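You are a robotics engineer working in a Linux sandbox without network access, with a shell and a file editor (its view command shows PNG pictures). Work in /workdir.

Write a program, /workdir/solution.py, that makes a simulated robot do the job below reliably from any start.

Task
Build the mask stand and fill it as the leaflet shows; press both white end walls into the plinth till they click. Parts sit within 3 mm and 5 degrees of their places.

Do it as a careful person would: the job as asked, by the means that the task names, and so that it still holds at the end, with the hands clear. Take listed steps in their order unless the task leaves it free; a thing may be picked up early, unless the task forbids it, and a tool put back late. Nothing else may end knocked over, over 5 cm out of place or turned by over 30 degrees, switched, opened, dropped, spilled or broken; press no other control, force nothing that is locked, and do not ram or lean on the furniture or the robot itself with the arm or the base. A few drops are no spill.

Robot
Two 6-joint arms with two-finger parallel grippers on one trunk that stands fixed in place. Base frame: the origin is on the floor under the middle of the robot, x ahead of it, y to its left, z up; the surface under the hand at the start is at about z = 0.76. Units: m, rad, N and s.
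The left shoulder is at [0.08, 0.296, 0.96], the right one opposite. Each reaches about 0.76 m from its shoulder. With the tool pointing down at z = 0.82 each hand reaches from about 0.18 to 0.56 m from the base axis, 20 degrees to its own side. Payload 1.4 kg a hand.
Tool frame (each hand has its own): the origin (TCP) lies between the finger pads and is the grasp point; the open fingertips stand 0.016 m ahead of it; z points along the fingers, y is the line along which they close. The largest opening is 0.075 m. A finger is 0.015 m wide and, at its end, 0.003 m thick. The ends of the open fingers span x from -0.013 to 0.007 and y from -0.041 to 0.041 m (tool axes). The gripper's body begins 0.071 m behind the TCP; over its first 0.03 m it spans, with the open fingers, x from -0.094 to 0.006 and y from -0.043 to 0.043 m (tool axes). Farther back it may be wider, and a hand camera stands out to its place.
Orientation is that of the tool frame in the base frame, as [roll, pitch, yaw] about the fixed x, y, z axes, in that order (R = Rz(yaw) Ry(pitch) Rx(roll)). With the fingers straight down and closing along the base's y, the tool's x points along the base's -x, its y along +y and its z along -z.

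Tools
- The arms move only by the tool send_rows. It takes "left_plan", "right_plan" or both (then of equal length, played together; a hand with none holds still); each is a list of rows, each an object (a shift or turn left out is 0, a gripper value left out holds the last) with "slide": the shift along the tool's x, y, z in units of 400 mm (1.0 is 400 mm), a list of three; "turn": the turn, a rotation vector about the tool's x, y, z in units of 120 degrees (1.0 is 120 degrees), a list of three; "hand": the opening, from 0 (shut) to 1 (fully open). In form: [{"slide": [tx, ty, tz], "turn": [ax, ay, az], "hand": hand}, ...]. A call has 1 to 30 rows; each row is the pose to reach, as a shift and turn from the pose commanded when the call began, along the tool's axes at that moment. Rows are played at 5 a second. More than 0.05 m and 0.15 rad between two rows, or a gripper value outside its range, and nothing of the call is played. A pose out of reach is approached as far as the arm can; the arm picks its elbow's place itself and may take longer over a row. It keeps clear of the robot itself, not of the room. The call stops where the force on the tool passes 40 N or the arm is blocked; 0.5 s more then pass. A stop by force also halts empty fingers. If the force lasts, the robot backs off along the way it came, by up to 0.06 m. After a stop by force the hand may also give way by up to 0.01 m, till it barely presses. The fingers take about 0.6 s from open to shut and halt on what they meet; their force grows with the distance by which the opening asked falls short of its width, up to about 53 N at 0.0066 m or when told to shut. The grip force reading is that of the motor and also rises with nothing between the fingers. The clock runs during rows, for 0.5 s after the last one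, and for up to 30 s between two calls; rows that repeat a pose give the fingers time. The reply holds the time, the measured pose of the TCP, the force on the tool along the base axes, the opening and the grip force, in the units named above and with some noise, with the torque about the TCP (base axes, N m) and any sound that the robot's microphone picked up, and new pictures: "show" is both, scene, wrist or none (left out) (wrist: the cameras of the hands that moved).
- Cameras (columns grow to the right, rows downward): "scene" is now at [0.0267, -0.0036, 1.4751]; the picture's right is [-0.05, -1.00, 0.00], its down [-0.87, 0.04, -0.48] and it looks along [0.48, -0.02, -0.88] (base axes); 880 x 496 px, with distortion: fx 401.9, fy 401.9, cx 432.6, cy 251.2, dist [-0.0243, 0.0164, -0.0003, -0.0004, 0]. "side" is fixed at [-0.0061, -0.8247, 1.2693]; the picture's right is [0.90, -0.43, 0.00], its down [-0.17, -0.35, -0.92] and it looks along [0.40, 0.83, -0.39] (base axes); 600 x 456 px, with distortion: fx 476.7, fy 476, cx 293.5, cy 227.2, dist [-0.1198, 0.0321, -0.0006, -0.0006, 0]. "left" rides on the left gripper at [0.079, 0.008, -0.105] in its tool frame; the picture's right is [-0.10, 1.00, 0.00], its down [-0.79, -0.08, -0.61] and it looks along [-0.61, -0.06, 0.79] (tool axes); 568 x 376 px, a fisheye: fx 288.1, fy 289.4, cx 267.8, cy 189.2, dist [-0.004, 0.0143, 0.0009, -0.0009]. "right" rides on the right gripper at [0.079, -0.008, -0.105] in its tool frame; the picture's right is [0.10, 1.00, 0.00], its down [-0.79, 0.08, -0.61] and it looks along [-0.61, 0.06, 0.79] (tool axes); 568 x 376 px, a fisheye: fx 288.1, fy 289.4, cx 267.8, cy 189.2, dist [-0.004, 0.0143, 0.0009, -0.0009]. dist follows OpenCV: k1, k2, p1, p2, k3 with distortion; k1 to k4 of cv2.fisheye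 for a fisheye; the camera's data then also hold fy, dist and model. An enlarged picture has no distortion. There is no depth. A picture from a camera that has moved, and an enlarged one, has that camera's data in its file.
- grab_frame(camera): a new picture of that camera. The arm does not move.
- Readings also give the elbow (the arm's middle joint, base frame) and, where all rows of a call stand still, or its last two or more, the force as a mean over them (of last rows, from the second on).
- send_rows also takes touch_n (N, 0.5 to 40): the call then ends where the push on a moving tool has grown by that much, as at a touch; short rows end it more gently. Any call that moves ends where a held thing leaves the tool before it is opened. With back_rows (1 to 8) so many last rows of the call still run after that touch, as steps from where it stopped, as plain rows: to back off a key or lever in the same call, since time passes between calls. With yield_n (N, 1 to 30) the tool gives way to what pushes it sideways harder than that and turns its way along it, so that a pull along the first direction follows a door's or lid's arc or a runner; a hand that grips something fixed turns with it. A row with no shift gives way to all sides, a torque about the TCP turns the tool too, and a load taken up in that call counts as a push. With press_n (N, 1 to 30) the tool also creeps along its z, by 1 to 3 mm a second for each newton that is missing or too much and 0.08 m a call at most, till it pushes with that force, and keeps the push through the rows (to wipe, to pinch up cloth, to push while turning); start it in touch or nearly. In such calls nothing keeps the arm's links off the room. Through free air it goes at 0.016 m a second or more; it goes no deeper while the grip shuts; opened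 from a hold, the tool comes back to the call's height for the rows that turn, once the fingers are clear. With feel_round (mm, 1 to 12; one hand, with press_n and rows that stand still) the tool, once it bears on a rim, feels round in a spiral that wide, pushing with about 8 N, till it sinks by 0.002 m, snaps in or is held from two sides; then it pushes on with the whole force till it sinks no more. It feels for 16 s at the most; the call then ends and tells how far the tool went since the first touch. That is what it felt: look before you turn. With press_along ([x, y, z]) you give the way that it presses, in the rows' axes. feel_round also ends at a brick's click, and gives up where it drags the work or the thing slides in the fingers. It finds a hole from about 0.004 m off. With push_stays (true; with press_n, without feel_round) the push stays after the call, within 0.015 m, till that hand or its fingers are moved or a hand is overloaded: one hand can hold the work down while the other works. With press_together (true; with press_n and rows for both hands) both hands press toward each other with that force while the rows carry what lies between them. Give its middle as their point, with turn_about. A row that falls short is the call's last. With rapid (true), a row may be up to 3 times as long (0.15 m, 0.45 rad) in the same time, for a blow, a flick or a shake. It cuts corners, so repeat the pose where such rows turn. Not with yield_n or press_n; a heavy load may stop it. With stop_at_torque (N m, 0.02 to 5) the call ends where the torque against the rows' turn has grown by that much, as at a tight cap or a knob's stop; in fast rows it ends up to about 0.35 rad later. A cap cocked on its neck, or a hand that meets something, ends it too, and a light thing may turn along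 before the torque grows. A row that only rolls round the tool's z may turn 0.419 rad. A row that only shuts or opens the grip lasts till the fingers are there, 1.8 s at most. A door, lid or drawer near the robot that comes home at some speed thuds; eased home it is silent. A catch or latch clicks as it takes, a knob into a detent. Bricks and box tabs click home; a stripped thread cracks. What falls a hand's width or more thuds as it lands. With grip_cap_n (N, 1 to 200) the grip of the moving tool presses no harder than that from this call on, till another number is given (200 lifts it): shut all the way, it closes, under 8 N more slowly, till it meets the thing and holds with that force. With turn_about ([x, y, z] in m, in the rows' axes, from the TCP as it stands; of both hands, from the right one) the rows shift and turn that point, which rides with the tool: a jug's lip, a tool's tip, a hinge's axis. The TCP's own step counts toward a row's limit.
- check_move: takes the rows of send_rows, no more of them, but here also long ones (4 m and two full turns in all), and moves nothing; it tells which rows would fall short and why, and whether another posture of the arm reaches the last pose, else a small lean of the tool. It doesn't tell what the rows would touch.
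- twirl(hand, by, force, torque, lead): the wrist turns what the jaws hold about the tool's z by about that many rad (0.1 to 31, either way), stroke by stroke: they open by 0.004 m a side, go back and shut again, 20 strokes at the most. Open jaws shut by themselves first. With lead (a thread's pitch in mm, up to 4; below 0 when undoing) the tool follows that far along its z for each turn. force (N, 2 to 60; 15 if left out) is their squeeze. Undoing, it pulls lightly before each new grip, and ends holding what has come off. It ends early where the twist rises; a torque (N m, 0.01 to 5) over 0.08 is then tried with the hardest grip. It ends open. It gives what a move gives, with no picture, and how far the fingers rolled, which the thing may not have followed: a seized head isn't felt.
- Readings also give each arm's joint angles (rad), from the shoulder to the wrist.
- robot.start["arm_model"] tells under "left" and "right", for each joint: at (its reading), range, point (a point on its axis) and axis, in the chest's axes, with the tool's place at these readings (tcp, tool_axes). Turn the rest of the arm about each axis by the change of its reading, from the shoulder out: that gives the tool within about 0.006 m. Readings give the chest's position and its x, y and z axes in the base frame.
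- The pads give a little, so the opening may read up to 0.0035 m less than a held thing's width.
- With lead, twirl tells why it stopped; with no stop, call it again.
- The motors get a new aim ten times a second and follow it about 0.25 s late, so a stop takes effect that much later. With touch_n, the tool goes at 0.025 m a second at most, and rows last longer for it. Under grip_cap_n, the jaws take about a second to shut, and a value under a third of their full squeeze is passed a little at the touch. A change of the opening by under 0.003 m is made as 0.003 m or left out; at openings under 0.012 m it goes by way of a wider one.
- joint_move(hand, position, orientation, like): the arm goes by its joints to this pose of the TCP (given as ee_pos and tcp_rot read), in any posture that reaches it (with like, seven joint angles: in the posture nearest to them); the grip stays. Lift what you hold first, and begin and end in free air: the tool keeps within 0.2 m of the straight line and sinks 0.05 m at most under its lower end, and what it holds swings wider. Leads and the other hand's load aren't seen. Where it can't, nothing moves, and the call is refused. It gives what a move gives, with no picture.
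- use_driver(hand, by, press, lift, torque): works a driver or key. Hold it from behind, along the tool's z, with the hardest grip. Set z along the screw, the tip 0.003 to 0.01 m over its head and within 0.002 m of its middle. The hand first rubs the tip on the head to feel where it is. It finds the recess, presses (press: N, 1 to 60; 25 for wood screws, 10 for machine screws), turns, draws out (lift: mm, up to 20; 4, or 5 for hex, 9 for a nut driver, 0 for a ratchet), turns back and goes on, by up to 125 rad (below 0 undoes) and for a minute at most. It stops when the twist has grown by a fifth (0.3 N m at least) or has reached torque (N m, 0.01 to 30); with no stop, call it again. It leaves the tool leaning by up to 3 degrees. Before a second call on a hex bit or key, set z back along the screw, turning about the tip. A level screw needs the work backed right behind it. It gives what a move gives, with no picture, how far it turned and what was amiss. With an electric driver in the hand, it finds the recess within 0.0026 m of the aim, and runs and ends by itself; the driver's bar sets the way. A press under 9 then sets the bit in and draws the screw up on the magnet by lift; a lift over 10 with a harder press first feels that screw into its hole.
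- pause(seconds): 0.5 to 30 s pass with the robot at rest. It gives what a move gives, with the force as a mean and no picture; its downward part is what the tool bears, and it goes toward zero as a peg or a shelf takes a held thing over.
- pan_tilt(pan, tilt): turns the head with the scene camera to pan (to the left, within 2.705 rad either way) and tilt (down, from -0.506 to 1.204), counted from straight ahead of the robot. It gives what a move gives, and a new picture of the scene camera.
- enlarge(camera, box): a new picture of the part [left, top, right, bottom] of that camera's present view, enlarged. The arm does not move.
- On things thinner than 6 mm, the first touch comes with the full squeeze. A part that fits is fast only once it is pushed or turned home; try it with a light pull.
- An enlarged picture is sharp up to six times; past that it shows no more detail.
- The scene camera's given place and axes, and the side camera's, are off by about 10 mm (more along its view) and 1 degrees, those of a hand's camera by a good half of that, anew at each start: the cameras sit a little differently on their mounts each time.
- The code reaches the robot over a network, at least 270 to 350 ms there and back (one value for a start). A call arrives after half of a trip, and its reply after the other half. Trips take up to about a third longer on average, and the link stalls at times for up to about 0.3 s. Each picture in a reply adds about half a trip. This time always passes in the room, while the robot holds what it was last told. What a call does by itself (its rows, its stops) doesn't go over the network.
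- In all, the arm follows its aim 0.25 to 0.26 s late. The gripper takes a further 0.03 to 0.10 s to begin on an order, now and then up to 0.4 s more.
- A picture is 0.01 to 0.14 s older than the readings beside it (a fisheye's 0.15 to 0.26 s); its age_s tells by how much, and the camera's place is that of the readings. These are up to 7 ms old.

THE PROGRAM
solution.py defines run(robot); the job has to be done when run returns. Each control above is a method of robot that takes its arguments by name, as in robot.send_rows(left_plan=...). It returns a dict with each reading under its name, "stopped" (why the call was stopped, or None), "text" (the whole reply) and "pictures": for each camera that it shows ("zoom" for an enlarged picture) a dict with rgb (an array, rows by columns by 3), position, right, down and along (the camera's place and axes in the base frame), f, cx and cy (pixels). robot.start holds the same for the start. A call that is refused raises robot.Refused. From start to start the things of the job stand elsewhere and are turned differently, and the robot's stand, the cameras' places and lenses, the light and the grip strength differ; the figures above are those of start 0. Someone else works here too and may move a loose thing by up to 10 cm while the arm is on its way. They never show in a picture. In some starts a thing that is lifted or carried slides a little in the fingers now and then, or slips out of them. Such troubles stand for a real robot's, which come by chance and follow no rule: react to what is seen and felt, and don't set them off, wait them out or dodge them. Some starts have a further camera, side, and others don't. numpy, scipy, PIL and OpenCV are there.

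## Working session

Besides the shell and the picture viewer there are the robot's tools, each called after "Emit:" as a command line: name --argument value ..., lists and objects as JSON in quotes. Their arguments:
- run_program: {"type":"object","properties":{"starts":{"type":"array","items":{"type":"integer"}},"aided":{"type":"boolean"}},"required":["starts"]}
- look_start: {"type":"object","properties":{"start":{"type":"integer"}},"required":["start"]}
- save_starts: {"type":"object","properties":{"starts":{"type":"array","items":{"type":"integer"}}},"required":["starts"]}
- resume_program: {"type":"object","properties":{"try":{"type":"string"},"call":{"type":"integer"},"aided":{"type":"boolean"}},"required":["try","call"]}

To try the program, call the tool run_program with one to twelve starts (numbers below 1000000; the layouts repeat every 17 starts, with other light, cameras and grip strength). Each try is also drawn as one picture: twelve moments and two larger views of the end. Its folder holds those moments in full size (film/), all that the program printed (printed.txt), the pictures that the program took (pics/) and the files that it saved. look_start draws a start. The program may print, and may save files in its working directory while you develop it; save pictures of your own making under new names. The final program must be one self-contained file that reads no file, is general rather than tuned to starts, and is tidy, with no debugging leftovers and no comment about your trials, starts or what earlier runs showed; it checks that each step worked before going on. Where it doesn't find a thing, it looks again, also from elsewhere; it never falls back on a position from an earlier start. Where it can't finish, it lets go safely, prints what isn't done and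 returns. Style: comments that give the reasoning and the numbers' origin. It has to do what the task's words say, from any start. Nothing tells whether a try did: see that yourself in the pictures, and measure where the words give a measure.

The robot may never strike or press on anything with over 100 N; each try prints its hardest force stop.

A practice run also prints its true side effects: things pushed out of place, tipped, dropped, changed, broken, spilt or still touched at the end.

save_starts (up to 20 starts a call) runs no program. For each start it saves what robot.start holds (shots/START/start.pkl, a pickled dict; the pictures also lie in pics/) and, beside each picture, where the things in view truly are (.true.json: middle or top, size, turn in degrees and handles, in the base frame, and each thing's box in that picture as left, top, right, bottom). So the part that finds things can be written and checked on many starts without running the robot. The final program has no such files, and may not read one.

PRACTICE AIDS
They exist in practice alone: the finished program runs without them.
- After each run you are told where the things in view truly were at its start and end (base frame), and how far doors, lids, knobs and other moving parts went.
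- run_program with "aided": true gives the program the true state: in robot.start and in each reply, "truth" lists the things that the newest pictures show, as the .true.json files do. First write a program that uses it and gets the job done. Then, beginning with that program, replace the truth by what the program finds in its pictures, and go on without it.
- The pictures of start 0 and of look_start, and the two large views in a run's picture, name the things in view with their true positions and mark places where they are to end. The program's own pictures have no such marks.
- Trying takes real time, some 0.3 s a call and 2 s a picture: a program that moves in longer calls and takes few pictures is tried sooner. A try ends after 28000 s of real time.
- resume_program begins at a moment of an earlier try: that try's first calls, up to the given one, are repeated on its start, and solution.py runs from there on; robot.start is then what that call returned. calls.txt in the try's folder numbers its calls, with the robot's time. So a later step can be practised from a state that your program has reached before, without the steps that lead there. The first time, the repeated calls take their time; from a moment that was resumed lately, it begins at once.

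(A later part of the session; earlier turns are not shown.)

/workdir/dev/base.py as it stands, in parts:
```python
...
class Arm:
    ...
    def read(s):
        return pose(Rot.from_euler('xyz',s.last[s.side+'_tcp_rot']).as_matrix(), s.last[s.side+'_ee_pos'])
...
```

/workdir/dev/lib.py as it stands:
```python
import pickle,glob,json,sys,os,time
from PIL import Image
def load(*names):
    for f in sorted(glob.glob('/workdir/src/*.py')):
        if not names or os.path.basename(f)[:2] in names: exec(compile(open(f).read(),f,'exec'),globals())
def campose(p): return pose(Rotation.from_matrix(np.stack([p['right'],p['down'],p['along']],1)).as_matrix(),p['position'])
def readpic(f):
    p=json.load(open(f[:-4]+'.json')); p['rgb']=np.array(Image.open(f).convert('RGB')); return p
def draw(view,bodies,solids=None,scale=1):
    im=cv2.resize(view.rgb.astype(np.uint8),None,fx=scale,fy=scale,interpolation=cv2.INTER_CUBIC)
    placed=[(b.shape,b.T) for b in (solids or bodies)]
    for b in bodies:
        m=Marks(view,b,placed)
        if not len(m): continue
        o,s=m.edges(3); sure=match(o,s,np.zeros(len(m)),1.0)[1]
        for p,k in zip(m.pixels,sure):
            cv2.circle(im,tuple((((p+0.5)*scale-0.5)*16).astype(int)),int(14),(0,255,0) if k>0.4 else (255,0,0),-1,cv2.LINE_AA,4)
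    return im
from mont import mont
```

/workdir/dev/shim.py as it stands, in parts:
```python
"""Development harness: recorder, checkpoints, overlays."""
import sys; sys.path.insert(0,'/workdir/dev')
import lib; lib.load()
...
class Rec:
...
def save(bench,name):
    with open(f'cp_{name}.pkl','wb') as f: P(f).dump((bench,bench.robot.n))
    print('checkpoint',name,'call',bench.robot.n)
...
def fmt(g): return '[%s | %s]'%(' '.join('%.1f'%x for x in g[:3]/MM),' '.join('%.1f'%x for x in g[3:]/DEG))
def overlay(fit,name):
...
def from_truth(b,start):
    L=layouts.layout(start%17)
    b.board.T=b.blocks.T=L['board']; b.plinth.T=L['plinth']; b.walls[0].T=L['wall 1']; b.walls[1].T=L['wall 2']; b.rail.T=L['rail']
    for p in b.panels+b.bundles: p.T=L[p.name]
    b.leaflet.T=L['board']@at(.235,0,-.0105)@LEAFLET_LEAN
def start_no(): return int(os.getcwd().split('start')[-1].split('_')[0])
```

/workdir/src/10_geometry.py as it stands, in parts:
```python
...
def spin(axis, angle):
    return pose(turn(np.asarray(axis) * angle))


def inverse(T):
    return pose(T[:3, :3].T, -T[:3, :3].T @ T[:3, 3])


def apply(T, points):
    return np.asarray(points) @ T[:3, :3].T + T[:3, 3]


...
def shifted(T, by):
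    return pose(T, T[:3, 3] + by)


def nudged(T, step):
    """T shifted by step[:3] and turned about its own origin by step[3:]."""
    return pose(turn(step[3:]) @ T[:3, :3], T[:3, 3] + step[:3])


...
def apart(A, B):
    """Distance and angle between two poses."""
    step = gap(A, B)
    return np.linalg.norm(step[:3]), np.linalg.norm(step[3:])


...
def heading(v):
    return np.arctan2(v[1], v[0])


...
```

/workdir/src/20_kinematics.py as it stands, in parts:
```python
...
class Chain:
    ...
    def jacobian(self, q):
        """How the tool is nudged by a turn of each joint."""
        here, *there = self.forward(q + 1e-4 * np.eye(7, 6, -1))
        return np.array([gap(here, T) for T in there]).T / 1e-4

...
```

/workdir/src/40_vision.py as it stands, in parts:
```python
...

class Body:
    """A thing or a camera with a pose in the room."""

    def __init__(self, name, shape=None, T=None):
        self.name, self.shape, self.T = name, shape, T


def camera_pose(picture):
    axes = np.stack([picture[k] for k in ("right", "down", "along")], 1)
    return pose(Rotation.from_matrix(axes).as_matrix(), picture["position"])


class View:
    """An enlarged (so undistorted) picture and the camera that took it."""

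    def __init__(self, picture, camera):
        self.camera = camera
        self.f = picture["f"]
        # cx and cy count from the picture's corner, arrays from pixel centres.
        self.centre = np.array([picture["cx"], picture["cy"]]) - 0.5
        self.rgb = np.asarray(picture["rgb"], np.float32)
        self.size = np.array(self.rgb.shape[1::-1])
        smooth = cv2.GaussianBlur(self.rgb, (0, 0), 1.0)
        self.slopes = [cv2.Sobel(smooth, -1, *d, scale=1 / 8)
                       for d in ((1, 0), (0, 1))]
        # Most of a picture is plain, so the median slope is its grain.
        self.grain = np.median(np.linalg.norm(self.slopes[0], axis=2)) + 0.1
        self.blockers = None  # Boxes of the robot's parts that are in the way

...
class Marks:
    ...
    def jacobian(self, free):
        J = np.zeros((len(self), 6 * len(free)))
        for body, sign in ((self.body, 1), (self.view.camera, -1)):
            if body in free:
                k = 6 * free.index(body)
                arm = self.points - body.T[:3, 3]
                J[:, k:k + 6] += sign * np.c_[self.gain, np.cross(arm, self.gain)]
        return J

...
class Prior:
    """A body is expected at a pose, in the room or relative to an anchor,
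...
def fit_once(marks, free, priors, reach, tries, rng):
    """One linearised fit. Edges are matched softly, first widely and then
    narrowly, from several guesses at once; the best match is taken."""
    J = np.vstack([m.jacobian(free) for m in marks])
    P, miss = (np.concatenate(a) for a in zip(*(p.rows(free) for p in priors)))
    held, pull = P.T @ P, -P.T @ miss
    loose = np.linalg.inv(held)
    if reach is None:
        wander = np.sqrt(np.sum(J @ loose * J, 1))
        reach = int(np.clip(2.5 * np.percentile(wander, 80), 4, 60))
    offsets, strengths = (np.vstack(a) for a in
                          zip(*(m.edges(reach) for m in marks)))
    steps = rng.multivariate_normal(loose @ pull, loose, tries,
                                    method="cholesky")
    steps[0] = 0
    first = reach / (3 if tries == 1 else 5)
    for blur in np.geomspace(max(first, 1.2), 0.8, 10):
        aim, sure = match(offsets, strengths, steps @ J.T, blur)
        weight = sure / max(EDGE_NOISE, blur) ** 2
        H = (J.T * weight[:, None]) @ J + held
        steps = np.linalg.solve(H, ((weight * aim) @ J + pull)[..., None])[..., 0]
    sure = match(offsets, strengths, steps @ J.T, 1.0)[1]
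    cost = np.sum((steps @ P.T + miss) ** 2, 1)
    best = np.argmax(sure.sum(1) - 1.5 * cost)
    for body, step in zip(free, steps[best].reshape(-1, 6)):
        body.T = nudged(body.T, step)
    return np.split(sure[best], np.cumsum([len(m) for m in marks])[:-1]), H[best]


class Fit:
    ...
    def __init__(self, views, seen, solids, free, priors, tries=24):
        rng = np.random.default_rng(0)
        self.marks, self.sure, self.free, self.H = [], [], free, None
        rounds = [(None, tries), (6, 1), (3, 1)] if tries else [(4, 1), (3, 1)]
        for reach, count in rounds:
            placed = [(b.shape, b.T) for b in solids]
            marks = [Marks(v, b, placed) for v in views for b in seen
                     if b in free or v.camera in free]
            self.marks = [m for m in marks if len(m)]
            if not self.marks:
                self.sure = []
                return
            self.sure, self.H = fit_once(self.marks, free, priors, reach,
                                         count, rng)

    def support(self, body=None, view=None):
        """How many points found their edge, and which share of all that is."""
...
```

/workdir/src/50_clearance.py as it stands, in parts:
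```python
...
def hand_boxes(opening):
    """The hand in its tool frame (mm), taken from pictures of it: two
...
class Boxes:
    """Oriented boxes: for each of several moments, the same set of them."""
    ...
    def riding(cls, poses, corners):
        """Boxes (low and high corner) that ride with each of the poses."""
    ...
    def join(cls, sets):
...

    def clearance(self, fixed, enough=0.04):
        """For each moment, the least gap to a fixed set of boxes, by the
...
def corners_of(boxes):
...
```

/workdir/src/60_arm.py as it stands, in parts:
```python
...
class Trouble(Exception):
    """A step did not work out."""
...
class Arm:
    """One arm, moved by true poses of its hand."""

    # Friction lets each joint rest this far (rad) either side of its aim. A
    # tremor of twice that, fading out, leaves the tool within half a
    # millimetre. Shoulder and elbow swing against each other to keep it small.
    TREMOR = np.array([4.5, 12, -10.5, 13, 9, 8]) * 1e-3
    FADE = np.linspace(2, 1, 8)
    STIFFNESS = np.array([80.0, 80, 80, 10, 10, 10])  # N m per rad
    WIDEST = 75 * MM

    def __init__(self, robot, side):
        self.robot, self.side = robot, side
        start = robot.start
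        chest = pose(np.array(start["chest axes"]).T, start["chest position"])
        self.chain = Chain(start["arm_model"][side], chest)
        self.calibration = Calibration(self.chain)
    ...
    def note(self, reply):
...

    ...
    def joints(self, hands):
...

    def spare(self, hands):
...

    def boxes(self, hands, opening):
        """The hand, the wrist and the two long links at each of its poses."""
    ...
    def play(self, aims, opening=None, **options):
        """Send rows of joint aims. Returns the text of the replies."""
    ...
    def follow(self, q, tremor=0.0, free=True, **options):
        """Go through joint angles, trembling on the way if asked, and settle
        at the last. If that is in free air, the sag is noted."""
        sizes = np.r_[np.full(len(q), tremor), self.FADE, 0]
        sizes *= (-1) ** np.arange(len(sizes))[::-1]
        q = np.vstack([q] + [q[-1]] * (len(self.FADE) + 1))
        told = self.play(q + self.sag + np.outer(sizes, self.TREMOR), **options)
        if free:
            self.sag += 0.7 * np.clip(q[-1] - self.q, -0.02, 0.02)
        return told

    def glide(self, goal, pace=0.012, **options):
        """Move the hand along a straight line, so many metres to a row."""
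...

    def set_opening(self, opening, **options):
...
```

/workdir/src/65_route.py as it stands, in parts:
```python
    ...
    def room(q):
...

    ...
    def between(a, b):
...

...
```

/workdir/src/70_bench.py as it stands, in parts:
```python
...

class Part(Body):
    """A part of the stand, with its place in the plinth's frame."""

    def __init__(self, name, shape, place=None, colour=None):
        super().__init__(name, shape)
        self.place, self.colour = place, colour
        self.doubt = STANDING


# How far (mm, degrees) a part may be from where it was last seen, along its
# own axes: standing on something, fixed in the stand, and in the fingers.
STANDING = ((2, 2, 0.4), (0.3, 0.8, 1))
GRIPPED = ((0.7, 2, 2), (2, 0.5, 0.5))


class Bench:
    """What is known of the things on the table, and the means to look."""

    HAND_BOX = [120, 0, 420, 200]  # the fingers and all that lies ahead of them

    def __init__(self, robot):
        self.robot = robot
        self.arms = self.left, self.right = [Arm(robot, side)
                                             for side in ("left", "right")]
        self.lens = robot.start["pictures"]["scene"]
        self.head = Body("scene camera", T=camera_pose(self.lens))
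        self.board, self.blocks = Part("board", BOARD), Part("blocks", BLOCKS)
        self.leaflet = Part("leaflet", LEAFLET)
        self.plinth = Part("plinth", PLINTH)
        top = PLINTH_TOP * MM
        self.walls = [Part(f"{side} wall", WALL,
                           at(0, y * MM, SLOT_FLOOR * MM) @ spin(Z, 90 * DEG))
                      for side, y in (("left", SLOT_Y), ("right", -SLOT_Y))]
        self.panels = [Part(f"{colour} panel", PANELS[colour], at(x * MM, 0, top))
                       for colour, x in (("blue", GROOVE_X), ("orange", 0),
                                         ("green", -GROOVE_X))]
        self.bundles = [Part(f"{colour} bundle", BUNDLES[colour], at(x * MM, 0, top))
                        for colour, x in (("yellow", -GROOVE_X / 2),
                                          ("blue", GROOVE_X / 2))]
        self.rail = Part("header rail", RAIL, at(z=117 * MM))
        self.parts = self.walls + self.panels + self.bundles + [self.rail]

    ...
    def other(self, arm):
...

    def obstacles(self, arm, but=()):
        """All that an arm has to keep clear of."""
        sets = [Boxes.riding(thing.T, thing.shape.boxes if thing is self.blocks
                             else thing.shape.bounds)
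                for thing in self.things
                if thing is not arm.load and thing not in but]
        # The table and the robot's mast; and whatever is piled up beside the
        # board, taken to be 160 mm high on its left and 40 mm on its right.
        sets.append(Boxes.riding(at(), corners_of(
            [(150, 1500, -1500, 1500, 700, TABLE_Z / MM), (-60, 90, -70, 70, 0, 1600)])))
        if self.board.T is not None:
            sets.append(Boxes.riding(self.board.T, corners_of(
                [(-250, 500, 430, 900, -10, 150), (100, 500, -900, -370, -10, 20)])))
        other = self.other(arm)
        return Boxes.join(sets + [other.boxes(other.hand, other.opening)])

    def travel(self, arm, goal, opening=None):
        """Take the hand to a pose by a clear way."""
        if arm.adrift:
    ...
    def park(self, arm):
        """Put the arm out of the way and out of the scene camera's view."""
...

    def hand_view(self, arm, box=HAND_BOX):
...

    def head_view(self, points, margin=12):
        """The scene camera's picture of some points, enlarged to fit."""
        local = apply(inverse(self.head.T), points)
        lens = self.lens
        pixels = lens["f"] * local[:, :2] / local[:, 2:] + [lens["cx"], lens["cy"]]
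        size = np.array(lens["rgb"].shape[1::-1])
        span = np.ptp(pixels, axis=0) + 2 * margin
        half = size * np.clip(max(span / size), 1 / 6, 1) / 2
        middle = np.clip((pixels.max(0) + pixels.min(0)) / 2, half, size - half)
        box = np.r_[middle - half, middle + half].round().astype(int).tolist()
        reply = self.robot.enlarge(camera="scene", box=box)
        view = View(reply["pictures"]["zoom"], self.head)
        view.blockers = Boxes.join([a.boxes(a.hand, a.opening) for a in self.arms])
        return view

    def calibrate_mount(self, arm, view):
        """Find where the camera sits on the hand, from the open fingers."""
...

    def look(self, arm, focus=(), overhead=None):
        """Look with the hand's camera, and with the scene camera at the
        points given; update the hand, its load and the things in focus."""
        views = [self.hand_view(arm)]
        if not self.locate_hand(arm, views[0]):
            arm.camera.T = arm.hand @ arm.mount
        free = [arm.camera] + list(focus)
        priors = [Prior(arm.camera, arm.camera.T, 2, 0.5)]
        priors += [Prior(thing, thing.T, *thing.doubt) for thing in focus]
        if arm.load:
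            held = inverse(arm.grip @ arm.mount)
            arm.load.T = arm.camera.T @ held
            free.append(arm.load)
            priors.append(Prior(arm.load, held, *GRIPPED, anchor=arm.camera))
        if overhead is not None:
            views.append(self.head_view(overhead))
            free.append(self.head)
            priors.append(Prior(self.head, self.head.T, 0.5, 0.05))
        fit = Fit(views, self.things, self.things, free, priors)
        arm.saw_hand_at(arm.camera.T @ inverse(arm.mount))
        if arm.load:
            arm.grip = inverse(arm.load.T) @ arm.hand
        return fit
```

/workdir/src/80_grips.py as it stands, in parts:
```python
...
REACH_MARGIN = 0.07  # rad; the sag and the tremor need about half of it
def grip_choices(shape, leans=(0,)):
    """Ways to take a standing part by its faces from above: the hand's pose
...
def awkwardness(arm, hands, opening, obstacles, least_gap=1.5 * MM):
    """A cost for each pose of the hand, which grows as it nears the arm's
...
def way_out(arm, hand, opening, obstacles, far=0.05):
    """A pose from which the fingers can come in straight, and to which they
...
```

View /workdir/v/a.png

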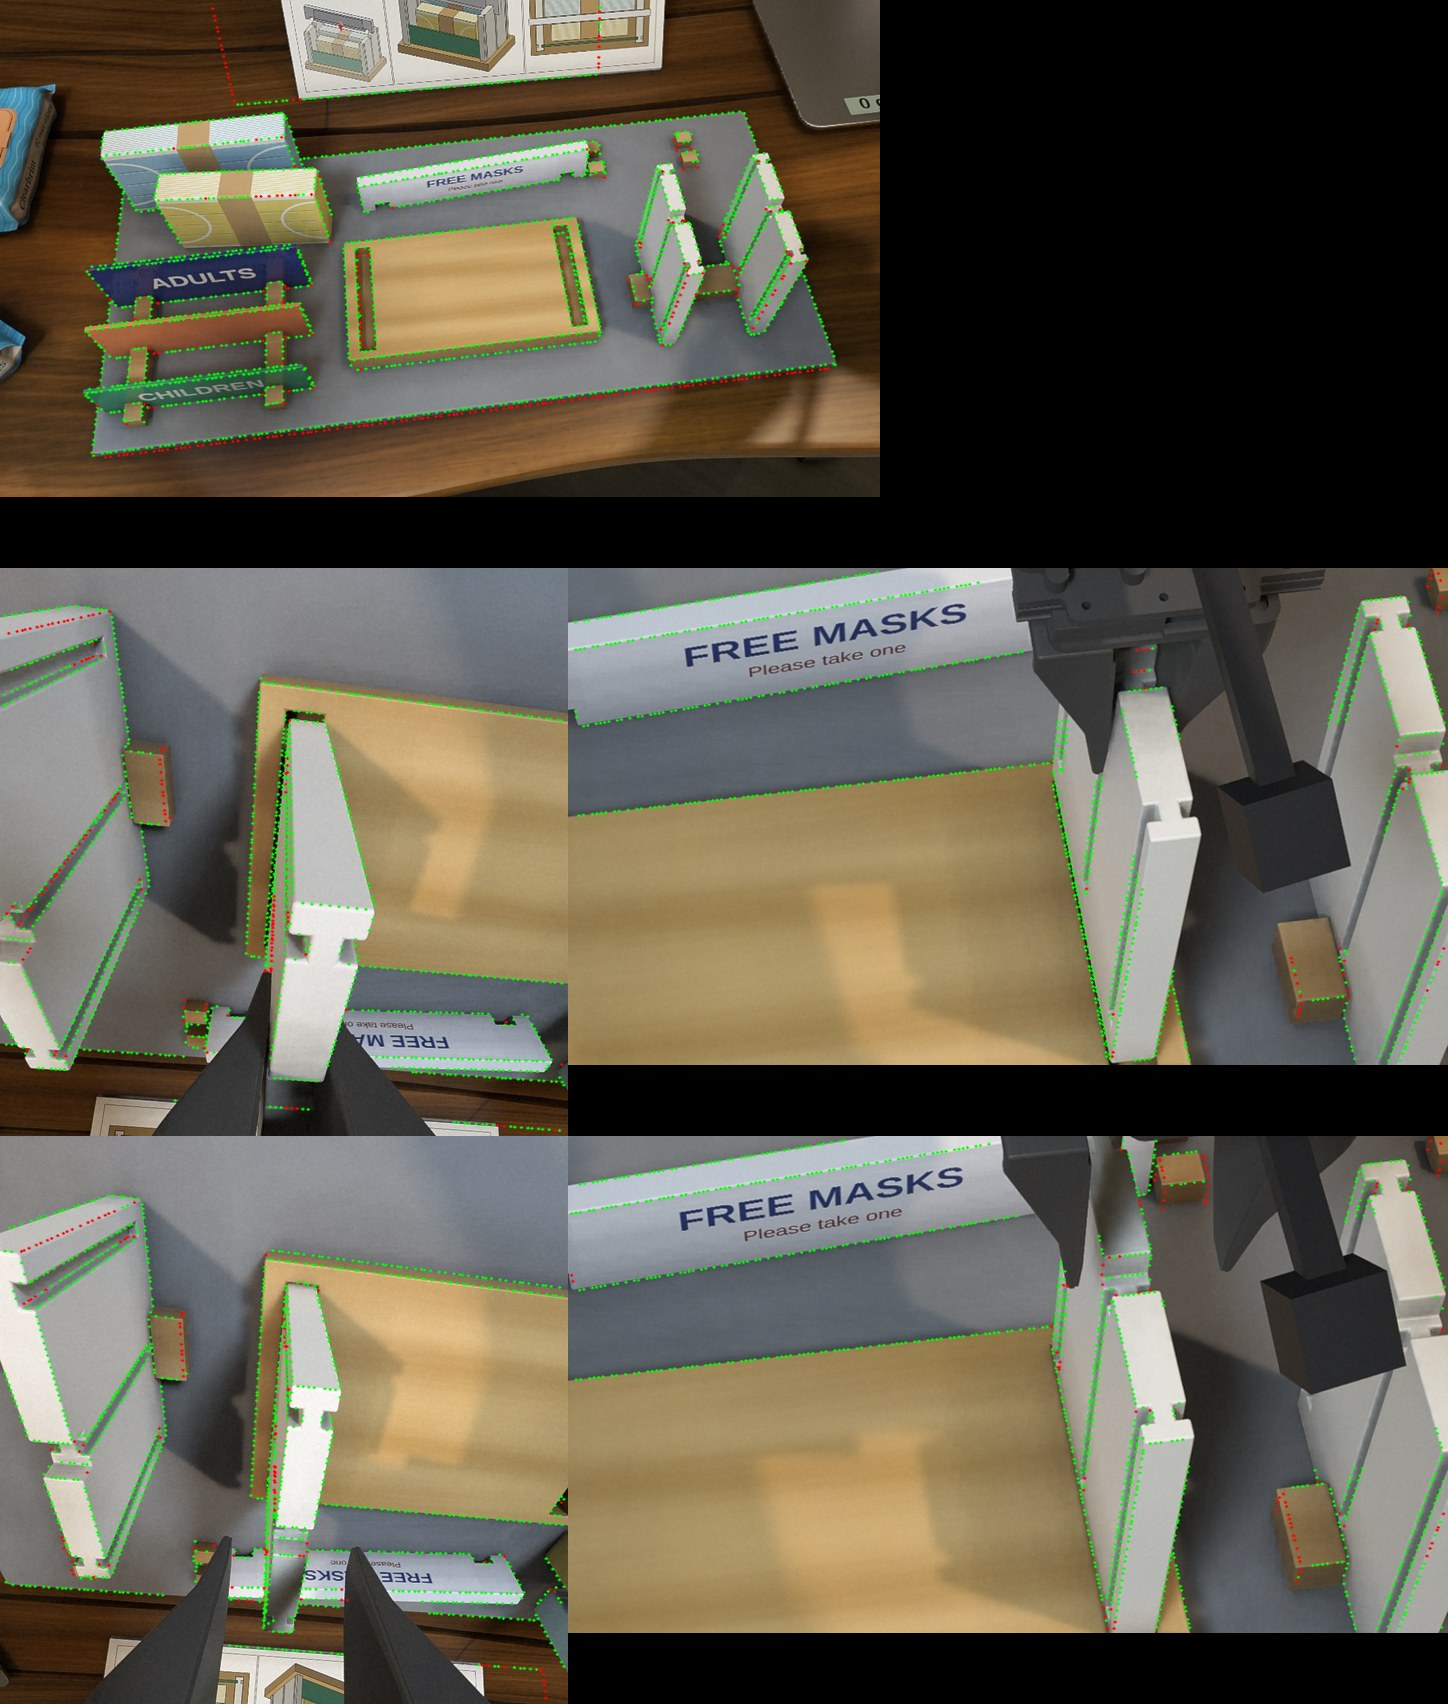

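```bash
cd /workdir; python3 - <<'E'
s=open('src/40_vision.py').read()
old=s[s.index('class Body:'):s.index('def camera_pose')]
s=s.replace(old,'''class Body:
    """A thing or a camera with a pose T in the room. It may ride on another."""

    def __init__(self, name, shape=None, T=None):
        self.name, self.shape = name, shape
        self.carrier, self.local = None, T

    @property
    def T(self):
        if self.carrier is None or self.local is None:
            return self.local
        return self.carrier.T @ self.local

    @T.setter
    def T(self, T):
        alone = self.carrier is None or T is None
        self.local = T if alone else inverse(self.carrier.T) @ T

    def ride_on(self, carrier):
        T, self.carrier = self.T, carrier
        self.T = T

    def mover(self, free):
        """The free body that this one moves with, if any."""
        return self if self in free else self.carrier if self.carrier in free else None


''')
s=s.replace('''        for body, sign in ((self.body, 1), (self.view.camera, -1)):
            if body in free:
''','''        for body, sign in ((self.body.mover(free), 1), (self.view.camera, -1)):
            if body:
''')
s=s.replace('''    for body, step in zip(free, steps[best].reshape(-1, 6)):
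        body.T = nudged(body.T, step)
''','''    moved = [nudged(body.T, step)
             for body, step in zip(free, steps[best].reshape(-1, 6))]
    for body, T in sorted(zip(free, moved), key=lambda m: bool(m[0].carrier)):
        body.T = T
''')
s=s.replace("if b in free or v.camera in free]","if b.mover(free) or v.camera in free]")
open('src/40_vision.py','w').write(s)

s=open('src/70_bench.py').read()
old=s[s.index('class Part'):s.index('class Bench')]
s=s.replace(old,'''class Part(Body):
    """A thing on the table. A part of the stand has a place in the plinth's
    frame, comes to it from `entry` above, and may go in either way round."""

    def __init__(self, name, shape, place=None, entry=0, either_way=False):
        super().__init__(name, shape)
        self.place, self.entry, self.either_way = place, entry * MM, either_way

    @property
    def corners(self):
        ends = np.array(np.meshgrid(*self.shape.bounds.T)).reshape(3, -1).T
        return apply(self.T, ends)


def upright(T, z):
    """The pose stood up straight at a height, facing the same way."""
    return at(*T[:2, 3], z) @ spin(Z, heading(T[:3, 1]) - 90 * DEG)


HALF_TURN = spin(Z, np.pi)
BOARD_Z = TABLE_Z + BOARD_THICK * MM


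''')
old=s[s.index('        top = PLINTH_TOP * MM'):s.index('        self.parts = ')]
s=s.replace(old,'''        self.blocks.carrier, self.blocks.local = self.board, None
        top = PLINTH_TOP * MM
        self.walls = [Part(f"{side} wall", WALL,
                           at(0, y * MM, SLOT_FLOOR * MM) @ spin(Z, 90 * DEG), 14, True)
                      for side, y in (("left", SLOT_Y), ("right", -SLOT_Y))]
        self.panels = [Part(f"{colour} panel", PANELS[colour], at(x * MM, 0, top), 116)
                       for colour, x in (("blue", GROOVE_X), ("orange", 0),
                                         ("green", -GROOVE_X))]
        self.bundles = [Part(f"{colour} bundle", BUNDLES[colour], at(x * MM, 0, top),
                             entry, True)
                        for colour, x, entry in (("yellow", -GROOVE_X / 2, 62),
                                                 ("blue", GROOVE_X / 2, 116))]
        self.rail = Part("header rail", RAIL, at(z=117 * MM), 21, True)
''')
s=s.replace('''    def look(self, arm''','''    def prior(self, thing):
        """Where a thing should be now, given where it was last seen."""
        if thing.carrier is self.plinth:
            return Prior(thing, thing.local, 1, 0.7, anchor=self.plinth)
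        if thing is self.plinth:
            return Prior(thing, upright(thing.T, BOARD_Z), (2, 2, 0.1), (0.03, 0.03, 1))
        if thing.T[2, 2] > 0.997 and abs(thing.T[2, 3] - BOARD_Z) < 4 * MM:
            return Prior(thing, upright(thing.T, BOARD_Z), (2, 2, 0.3), (0.2, 0.8, 1))
        return Prior(thing, thing.T, 2, 1.5)

    def look(self, arm''')
s=s.replace("priors += [Prior(thing, thing.T, *thing.doubt) for thing in focus]","priors += [self.prior(thing) for thing in focus]")
s=s.replace("priors.append(Prior(arm.load, held, *GRIPPED, anchor=arm.camera))","""# The pads fix the part's plane; within that plane it can slide.
            priors.append(Prior(arm.load, held, (0.7, 2, 2), (2, 0.5, 0.5),
                                anchor=arm.camera))""")
s=s.replace('''        pixels = lens["f"] * local[:, :2] / local[:, 2:] + [lens["cx"], lens["cy"]]
''','''        rays = local[:, :2] / local[:, 2:]
        rays *= 1 + lens["dist"][0] * np.sum(rays ** 2, 1, keepdims=True)
        pixels = lens["f"] * rays + [lens["cx"], lens["cy"]]
''')
open('src/70_bench.py','w').write(s)
s=open('src/60_arm.py').read()
s=s.replace("FADE = np.linspace(2, 1, 8)","FADE = np.linspace(2.4, 0.8, 10)").replace("self.sag += 0.7 *","self.sag += 0.45 *").replace("[80.0, 80, 80, 10, 10, 10]","[80.0, 80, 80, 10, 10, 10]")
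open('src/60_arm.py','w').write(s)
s=open('dev/shim.py').read()
s=s.replace("b.board.T=b.blocks.T=L['board']","b.board.T=L['board']; b.blocks.local=np.eye(4)")
open('dev/shim.py','w').write(s)
E
cat >> src/80_grips.py <<'E'


class Carry:
    """The least awkward way for one hand to take a standing part to a goal:
    the arm, the hand's pose in the part's frame as it closes and as it holds,
    and the goal, turned round if that is allowed and easier."""

    def __init__(self, bench, part, goals, entry, arms=None):
        rocks = part in bench.bundles
        closing, holding, plain = grip_choices(
            part.shape, (0, -12, 12, -24, 24, -36, 36) if rocks else (0,))
        thick = part.shape.size[0]
        own = Boxes.riding(at(), part.shape.bounds)
        body = corners_of(hand_boxes(thick)[-3:])
        plain[Boxes.riding(holding, body).clearance(own, 0.01) < 5 * MM] = np.inf
        self.cost = np.inf
        for arm in arms or bench.arms:
            obstacles = bench.obstacles(arm, [part], parked=True)
            for goal in goals:
                stops = [(part.T @ closing, thick + 0.02),
                         (at(z=0.025) @ part.T @ closing, thick)]
                stops += [(at(z=z) @ goal @ holding, thick + 0.006)
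                          for z in (0, entry / 2, entry + 0.012)]
                costs = plain.copy()
                for hands, _ in stops:
                    costs[arm.spare(hands) < REACH_MARGIN] = np.inf
                order = np.argsort(costs)[:np.isfinite(costs).sum()]
                for some in np.array_split(order, len(order) // 150 + 1):
                    if not len(some) or costs[some[0]] > self.cost:
                        break
                    total = costs[some] + sum(
                        awkwardness(arm, hands[some], opening, obstacles)
                        for hands, opening in stops) / 2
                    if total.min() < self.cost:
                        k = some[np.argmin(total)]
                        self.cost, self.arm, self.goal = total.min(), arm, goal
                        self.closing, self.holding = closing[k], holding[k]
E
python3 - <<'E'
s=open('/workdir/src/70_bench.py').read()
s=s.replace('''    def obstacles(self, arm, but=()):
        """All that an arm has to keep clear of."""''','''    def obstacles(self, arm, but=(), parked=False):
        """All that an arm has to keep clear of; the other arm as well, unless
        that is going to be parked."""''')
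s=s.replace('''        other = self.other(arm)
        return Boxes.join(sets + [other.boxes(other.hand, other.opening)])
''','''        other = self.other(arm)
        if not parked:
            sets.append(other.boxes(other.hand, other.opening))
        return Boxes.join(sets)
''')
open('/workdir/src/70_bench.py','w').write(s)
E
cat > dev/t12.py <<'E'
from shim import *
def mk(i):
    class R: 
        start=pickle.load(open(f'/workdir/shots/{i}/start.pkl','rb')); Refused=Exception
    b=Bench(R()); from_truth(b,i); return b
def desc(c,p):
    G=c.holding; z=G[:3,2]; return '%s y%.0f d%.0f sl%.0f cam%+d lean%.0f c%.1f'%(c.arm.side[0],G[1,3]/MM,(p.shape.high[2]-G[2,3])/MM,np.degrees(np.arctan2(z[1],-z[2])),np.sign(G[1,0]),np.degrees(np.arcsin(c.closing[0,2])),c.cost)
if __name__=='__main__':
  for i in map(int,sys.argv[1:]):
    b=mk(i); out=[]; t=time.time()
    for p in b.parts:
        g=b.plinth.T@p.place
        if p.T[2,2]<.9: out.append('lying')
        else:
            c=Carry(b,p,[g]+[g@HALF_TURN]*p.either_way,p.entry)
            out.append(desc(c,p) if c.cost<np.inf else 'NONE')
        p.T=g
    print(i,b.plinth.T[:2,3],' | '.join(out),'%.0fs'%(time.time()-t))
E
cd dev; python3 t12.py $(seq 0 16)
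```

```text
0 [ 0.33 -0.03] r y0 d22 sl10 cam-1 lean0 c0.9 | r y0 d22 sl10 cam-1 lean0 c0.8 | l y0 d12 sl-20 cam+1 lean0 c1.1 | l y0 d12 sl-10 cam+1 lean0 c1.0 | l y15 d12 sl-10 cam+1 lean0 c1.1 | l y0 d4 sl-10 cam+1 lean0 c1.4 | lying | r y0 d12 sl-10 cam+1 lean0 c0.9 2s
1 [ 0.38 -0.03] r y0 d22 sl20 cam-1 lean0 c0.9 | r y0 d22 sl10 cam-1 lean0 c0.8 | l y15 d12 sl-30 cam+1 lean0 c1.4 | l y15 d22 sl-10 cam+1 lean0 c1.1 | l y15 d12 sl-10 cam+1 lean0 c1.1 | l y-15 d4 sl10 cam-1 lean0 c1.5 | l y15 d4 sl60 cam-1 lean0 c4.9 | r y30 d12 sl30 cam-1 lean0 c1.8 2s
2 [0.42 0.02] r y-30 d22 sl30 cam-1 lean0 c1.5 | r y0 d22 sl10 cam-1 lean0 c0.8 | l y15 d22 sl-30 cam+1 lean0 c1.4 | l y15 d22 sl-20 cam+1 lean0 c1.2 | l y15 d12 sl-10 cam+1 lean0 c1.2 | r y15 d4 sl-50 cam+1 lean0 c2.5 | l y0 d4 sl50 cam-1 lean0 c3.0 | r y0 d12 sl20 cam-1 lean0 c1.1 2s
3 [0.38 0.02] r y0 d22 sl30 cam-1 lean0 c1.2 | r y0 d22 sl10 cam-1 lean0 c0.8 | l y0 d12 sl-20 cam+1 lean0 c1.1 | l y0 d12 sl-10 cam+1 lean0 c1.0 | l y15 d12 sl0 cam+1 lean0 c1.1 | l y0 d4 sl10 cam-1 lean0 c1.6 | l y0 d4 sl50 cam-1 lean0 c3.1 | lying 2s
4 [0.47 0.02] r y-15 d22 sl40 cam-1 lean0 c1.8 | r y0 d22 sl10 cam-1 lean0 c0.9 | l y0 d12 sl-50 cam+1 lean0 c2.4 | l y15 d22 sl-30 cam+1 lean0 c1.5 | l y15 d12 sl-20 cam+1 lean0 c1.2 | l y0 d4 sl-20 cam+1 lean11 c2.0 | l y0 d4 sl-50 cam+1 lean-15 c4.6 | l y0 d12 sl30 cam-1 lean0 c1.4 2s
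5 [ 0.38 -0.03] r y0 d22 sl20 cam-1 lean0 c0.9 | r y0 d22 sl10 cam-1 lean0 c0.8 | l y15 d22 sl-20 cam+1 lean0 c1.3 | l y15 d22 sl-10 cam+1 lean0 c1.1 | l y15 d12 sl-10 cam+1 lean0 c1.1 | l y0 d4 sl-10 cam+1 lean0 c1.4 | lying | r y0 d12 sl10 cam-1 lean0 c1.0 1s
6 [ 0.42 -0.03] r y-15 d22 sl20 cam-1 lean0 c1.1 | r y0 d22 sl10 cam-1 lean0 c0.8 | l y0 d22 sl-40 cam+1 lean0 c1.7 | l y15 d22 sl-20 cam+1 lean0 c1.2 | l y15 d12 sl-20 cam+1 lean0 c1.2 | l y15 d4 sl20 cam-1 lean0 c1.9 | l y0 d4 sl-50 cam+1 lean8 c3.4 | r y0 d12 sl40 cam-1 lean0 c1.7 2s
7 [ 0.33 -0.03] r y0 d22 sl10 cam-1 lean0 c0.9 | r y0 d22 sl10 cam-1 lean0 c0.8 | l y0 d12 sl-20 cam+1 lean0 c1.1 | l y0 d12 sl-10 cam+1 lean0 c1.0 | l y15 d12 sl-10 cam+1 lean0 c1.1 | r y0 d4 sl10 cam-1 lean0 c1.3 | l y-15 d4 sl-50 cam+1 lean0 c3.1 | r y0 d12 sl10 cam-1 lean0 c0.9 2s
8 [ 0.42 -0.08] r y0 d22 sl20 cam-1 lean0 c0.9 | r y0 d22 sl10 cam-1 lean0 c0.8 | l y0 d22 sl-50 cam+1 lean0 c2.0 | l y15 d22 sl-30 cam+1 lean0 c1.4 | l y15 d12 sl-20 cam+1 lean0 c1.2 | l y-15 d4 sl20 cam-1 lean11 c2.1 | r y-15 d4 sl50 cam-1 lean8 c3.5 | lying 2s
9 [ 0.42 -0.13] r y0 d22 sl10 cam-1 lean0 c0.8 | r y0 d22 sl10 cam-1 lean0 c0.8 | l y0 d22 sl-50 cam+1 lean0 c2.2 | l y0 d22 sl-40 cam+1 lean0 c1.6 | r y0 d4 sl10 cam-1 lean0 c1.3 | r y0 d4 sl-10 cam-1 lean-12 c2.2 | r y15 d4 sl-60 cam+1 lean0 c3.6 | r y-30 d12 sl0 cam+1 lean0 c1.3 2s
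10 [ 0.42 -0.08] r y0 d22 sl20 cam-1 lean0 c0.9 | r y0 d22 sl10 cam-1 lean0 c0.8 | l y0 d12 sl-50 cam+1 lean0 c2.3 | l y15 d22 sl-30 cam+1 lean0 c1.4 | l y15 d12 sl-20 cam+1 lean0 c1.2 | l y15 d4 sl-20 cam+1 lean0 c1.7 | l y0 d4 sl50 cam-1 lean-8 c3.4 | r y-15 d12 sl10 cam-1 lean0 c1.1 2s
11 [ 0.47 -0.08] r y-15 d22 sl20 cam-1 lean0 c1.0 | r y0 d22 sl10 cam-1 lean0 c0.8 | l y0 d4 sl-60 cam+1 lean0 c3.2 | l y0 d12 sl-50 cam+1 lean0 c2.1 | l y15 d12 sl-30 cam+1 lean0 c1.4 | NONE | l y0 d4 sl-60 cam+1 lean12 c4.9 | lying 1s
12 [ 0.38 -0.03] r y0 d22 sl20 cam-1 lean0 c0.9 | r y0 d22 sl10 cam-1 lean0 c0.8 | l y15 d22 sl-20 cam+1 lean0 c1.2 | l y15 d22 sl-10 cam+1 lean0 c1.1 | l y15 d12 sl-10 cam+1 lean0 c1.1 | lying | r y15 d4 sl60 cam-1 lean17 c7.9 | lying 1s
13 [0.33 0.02] r y0 d22 sl20 cam-1 lean0 c1.0 | r y0 d22 sl10 cam-1 lean0 c0.8 | l y15 d22 sl-10 cam+1 lean0 c0.9 | l y0 d12 sl-10 cam+1 lean0 c0.9 | l y15 d12 sl0 cam+1 lean0 c1.1 | l y0 d4 sl-10 cam+1 lean0 c1.3 | lying | r y0 d12 sl-10 cam+1 lean0 c1.0 1s
14 [ 0.33 -0.03] r y0 d22 sl10 cam-1 lean0 c0.9 | r y0 d22 sl10 cam-1 lean0 c0.8 | l y0 d12 sl-20 cam+1 lean0 c1.1 | l y0 d12 sl-10 cam+1 lean0 c1.0 | l y15 d12 sl-10 cam+1 lean0 c1.1 | l y0 d4 sl-10 cam+1 lean0 c1.4 | r y0 d4 sl-50 cam+1 lean0 c2.9 | r y0 d12 sl-10 cam+1 lean0 c0.9 2s
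15 [0.47 0.07] l y0 d22 sl40 cam-1 lean0 c1.5 | r y0 d22 sl20 cam-1 lean0 c0.9 | l y0 d22 sl-40 cam+1 lean0 c1.8 | l y15 d22 sl-20 cam+1 lean0 c1.3 | l y15 d12 sl-10 cam+1 lean0 c1.2 | lying | l y0 d4 sl50 cam-1 lean22 c6.3 | r y15 d12 sl-40 cam+1 lean0 c1.7 1s
16 [0.33 0.07] l y0 d22 sl10 cam-1 lean0 c0.9 | r y0 d22 sl10 cam-1 lean0 c0.8 | l y0 d12 sl-10 cam+1 lean0 c1.0 | l y0 d12 sl-10 cam+1 lean0 c0.9 | l y15 d12 sl0 cam+1 lean0 c1.1 | l y0 d4 sl0 cam-1 lean0 c1.3 | lying | lying 1s
```

```bash
cd /workdir; cat > src/90_steps.py <<'E'


# -------------------------------------------------------- taking and fitting

BUNDLE_GRIP = 20  # N: holds a bundle of masks without crushing it
CLICK_FORCES = (12, 20, 28, 36)  # N; the robot stops a call at 40


def shows(fit, thing, share=0.5):
    count, found = fit.support(thing)
    return count >= 15 and found >= share


def close_on(bench, arm, part, width):
    """Shut the fingers on a part and make sure that they hold it."""
    arm.set_opening(0, grip_cap_n=BUNDLE_GRIP if part in bench.bundles else 200)
    arm.note(bench.robot.pause(seconds=0.8))
    # The pads give by up to 3.5 mm.
    if not max(width - 5 * MM, 0.4 * MM) < arm.opening < width + 4 * MM:
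        raise Trouble(f"the fingers missed the {part.name}")


def reach_for(bench, arm, part, grip, opening):
    """Bring the open fingers round a part, correcting by the hand's camera."""
    bench.park(bench.other(arm))
    obstacles = bench.obstacles(arm, [part])
    bench.travel(arm, way_out(arm, part.T @ grip, opening, obstacles, 0.065), opening)
    if not shows(bench.look(arm, [part], part.corners), part):
        raise Trouble(f"the {part.name} is not where it was")
    arm.glide(part.T @ grip, 0.008)
    bench.look(arm, [part])
    if apart(arm.hand, part.T @ grip)[0] > 1.5 * MM:
        arm.glide(part.T @ grip)


def take(bench, part, carry):
    arm, thick = carry.arm, part.shape.size[0]
    lean = abs(carry.closing[0, 2])
    reach_for(bench, arm, part, carry.closing, thick + 0.02 + 0.03 * lean)
    close_on(bench, arm, part, thick)
    part.ride_on(None)
    arm.load, arm.grip = part, carry.holding @ inverse(part.T @ carry.closing) @ arm.hand
    arm.grip[0, 3] = 0  # the jaws centre it
    # 25 mm clears the 16 mm blocks that parts stand between.
    arm.glide(shifted(arm.hand, 0.025 * Z), 0.005, tremor=1.5)
    if not shows(bench.look(arm, overhead=part.corners, loose=3), part):
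        raise Trouble(f"the {part.name} can't be seen in the hand")


def height_over(part, goal):
    """How far the higher end of a part's foot is above its goal."""
    ends = np.outer([-1, 1], Y) * part.shape.high[1]
    return apply(inverse(goal) @ part.T, ends)[:, 2].max()


def look_at_stand(bench, arm, part):
    points = np.vstack([part.corners, bench.plinth.corners])
    return bench.look(arm, [bench.plinth], points)


def lower_into(bench, arm, place, entry, mouth):
    """Lower the held part into its place on the plinth. It clears everything
    at `entry` above that place, and meets its close fit at `mouth`."""
    part = arm.load

    def hand_at(height, aside=np.zeros(6)):
        goal = bench.plinth.T @ at(z=height) @ place
        return nudged(goal, aside) @ arm.grip

    def height():
        return height_over(part, bench.plinth.T @ place)

    bench.travel(arm, hand_at(entry + 0.012))
    look_at_stand(bench, arm, part)
    for attempt in range(4):
        arm.glide(hand_at(entry + 0.004), 0.004)
        look_at_stand(bench, arm, part)
        arm.glide(hand_at(entry + 0.003))
        arm.glide(hand_at(mouth - 0.008), 0.0015, tremor=1.5, free=False)
        if height() > mouth - 0.004:
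            # It rests on the rim: feel round in a spiral, yawing a little.
            t = np.linspace(0, 1, 40)
            asides = np.zeros((len(t), 6))
            asides[:, 0], asides[:, 1] = 3 * MM * t * [np.cos(25 * t), np.sin(25 * t)]
            asides[:, 5] = DEG * t * np.sin(37 * t)
            arm.follow(arm.joints([hand_at(mouth - 0.008, aside)
                                   for aside in [*asides, np.zeros(6)]]),
                       tremor=1.5, free=False)
        look_at_stand(bench, arm, part)
        print("height", height() - mouth)
        if height() < mouth - 0.003:
            break
    else:
        raise Trouble(f"the {part.name} does not go in")
    # In stages, so that a jam is noticed before the soft arm pushes hard.
    stages = int(height() / 0.03) + 1
    for stage in np.linspace(height(), -0.003, stages + 1)[1:]:
        arm.glide(hand_at(stage), 0.003, tremor=1.5, free=False)
        print("stage", stage, height())
        if height() > max(stage, 0) + 0.006:
            raise Trouble(f"the {part.name} jams")


def press_home(arm):
    """Press straight down, harder each time, till a click is heard."""
    rest = arm.q
    lever = arm.chain.jacobian(rest).T @ np.r_[-Z, 0, 0, 0] / arm.STIFFNESS
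    force, clicked = 0, False
    for harder in CLICK_FORCES:
        forces = np.r_[np.linspace(force, harder, 3), harder, harder]
        force = harder
        told = arm.play(rest + np.outer(forces, lever))
        clicked = "snap" in told or "click" in told
        if clicked:
            break
    arm.follow(rest + np.outer(np.linspace(force, 0, 4), lever), free=False)
    return clicked


def let_go(bench, arm):
    part, arm.load = arm.load, None
    opening = max(part.shape.size[0] + 0.007, 0.013)
    arm.set_opening(opening)
    away = way_out(arm, arm.hand, opening, bench.obstacles(arm, [part]), 0.06)
    arm.glide(away, 0.006, tremor=1.5)


def install(bench, part):
    places = [part.place] + [part.place @ HALF_TURN] * part.either_way
    carry = Carry(bench, part, [bench.plinth.T @ p for p in places], part.entry)
    if carry.cost == np.inf:
        raise Trouble(f"no hand can take the {part.name} to its place")
    arm, place = carry.arm, inverse(bench.plinth.T) @ carry.goal
    take(bench, part, carry)
    lower_into(bench, arm, place, part.entry, 0.011 if part is bench.rail else part.entry)
    if part in bench.walls and not press_home(arm):
        raise Trouble(f"the {part.name} did not click")
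    let_go(bench, arm)
    part.ride_on(bench.plinth)
    bench.look(arm, [bench.plinth, part], np.vstack([part.corners, bench.plinth.corners]))
    print("placed", gap(place, part.local)[:3] / MM, gap(place, part.local)[3:] / DEG)
E
python3 - <<'E'
s=open('/workdir/src/70_bench.py').read()
s=s.replace("def look(self, arm, focus=(), overhead=None):","def look(self, arm, focus=(), overhead=None, loose=1):")
s=s.replace("""priors.append(Prior(arm.load, held, (0.7, 2, 2), (2, 0.5, 0.5),
                                anchor=arm.camera))""","""priors.append(Prior(arm.load, held, loose * np.array([0.7, 2, 2]),
                                loose * np.array([2, 0.5, 0.5]), anchor=arm.camera))""")
open('/workdir/src/70_bench.py','w').write(s)
E
cat >> dev/shim.py <<'E'
def boot(robot):
    robot=Rec(robot); b=Bench(robot); from_truth(b,start_no()); b.leaflet.T=None
    for a in b.arms: b.park(a)
    v=b.head_view(apply(b.board.T,[[-.16,-.36,0],[-.16,.36,0],[.3,.4,.1],[.3,-.4,0]]))
    Fit([v],b.things,b.things,[b.head],[Prior(b.head,b.head.T,10,1)],200); f=Fit([v],b.things,b.things,[b.head],[Prior(b.head,b.head.T,2,.3)],50); overlay(f,'head')
    for a,y in ((b.left,.08),(b.right,-.1)):
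        H=shifted(b.plinth.T@spin(Y,-25*DEG)@DOWN,[-.08,y,.19]); b.travel(a,H,.075)
        v=b.hand_view(a); m=a.mount; print('mount',b.calibrate_mount(a,v),fmt(gap(m,a.mount)))
        b.look(a,[b.plinth])
        if a is b.left: b.park(a)
    return b
def brief(n=3000):
    """keep the console short; everything goes to log.txt"""
    import builtins; f=open('log.txt','w'); real=builtins.print
    def p(*a,**k):
        real(*a,file=f,flush=True)
        if a and str(a[0]).startswith('#'): real(*a)
    builtins.print=p
E
cat > solution.py <<'E'
import sys; sys.path.insert(0,'/workdir/dev')
from shim import *
def run(robot):
    brief(); b=boot(robot)
    for p in b.parts:
        save(b,p.name.replace(' ','_')); print('==',p.name)
        install(b,p)
    for a in b.arms: b.park(a)
E
```

```text
(no output)
```

Emit:
run_program --starts '[6]'

```text
start 6: the program crashed; ended at 233 s after 90 calls; force stops 0; side effects: none; picture: runs/011_start6/film.png
truly, at the start (base frame, m): green panel middle [0.35, 0.217, 0.794], turned -90.0 degrees; orange panel middle [0.405, 0.217, 0.8], turned -90.0 degrees; blue panel middle [0.46, 0.217, 0.806], turned -90.0 degrees; yellow mask bundle middle [0.527, 0.175, 0.813], turned 85.0 degrees; blue mask bundle middle [0.587, 0.215, 0.817], turned -90.0 degrees; header rail middle [0.553, -0.051, 0.793], turned -86.0 degrees; grooved end wall middle [0.405, -0.21, 0.836], turned -90.0 degrees; grooved end wall middle [0.405, -0.295, 0.836], turned -90.0 degrees; mask stand plinth middle [0.425, -0.03, 0.782], turned -90.0 degrees; wet wipe pack middle [0.384, 0.488, 0.785], turned -40.0 degrees; grey parts board middle [0.465, -0.02, 0.773], turned -90.0 degrees; travel wipe sachet middle [0.403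, 0.538, 0.815], turned -78.0 degrees; wet wipe pack middle [0.552, 0.509, 0.836], turned -7.0 degrees; kitchen scale tare button middle [0.604, -0.555, 0.779], slid to -0.0 (shut 0.0, open 0.002); wet wipe pack middle [0.464, 0.559, 0.785], turned -37.0 degrees
truly, at the end (base frame, m): green panel middle [0.35, 0.217, 0.794], turned -90.0 degrees; orange panel middle [0.405, 0.217, 0.8], turned -90.0 degrees; blue panel middle [0.444, 0.202, 0.789], turned -91.0 degrees; yellow mask bundle middle [0.527, 0.175, 0.813], turned 85.0 degrees; blue mask bundle middle [0.587, 0.215, 0.817], turned -90.0 degrees; header rail middle [0.553, -0.051, 0.793], turned -86.0 degrees; grooved end wall middle [0.424, 0.067, 0.844], turned -89.0 degrees; grooved end wall middle [0.426, -0.129, 0.844], turned -89.0 degrees; grey parts board middle [0.465, -0.02, 0.773], turned -90.0 degrees; mask stand plinth middle [0.425, -0.031, 0.782], turned -89.0 degrees; wet wipe pack middle [0.384, 0.488, 0.785], turned -40.0 degrees; wet wipe pack middle [0.552, 0.509, 0.836], turned -7.0 degrees; wet wipe pack middle [0.658, 0.462, 0.785], turned -4.0 degrees; travel wipe sachet middle [0.403, 0.538, 0.815], turned -78.0 degrees; wet wipe pack middle [0.464, 0.559, 0.785], turned -37.0 degrees; wet wipe pack middle [0.642, 0.565, 0.876], turned -88.0 degrees
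truly, parts that move: kitchen scale tare button slides from 0 (shut) to 2 (open) mm: -0 at the start, -0 to -0 on the way, -0 at the end
```

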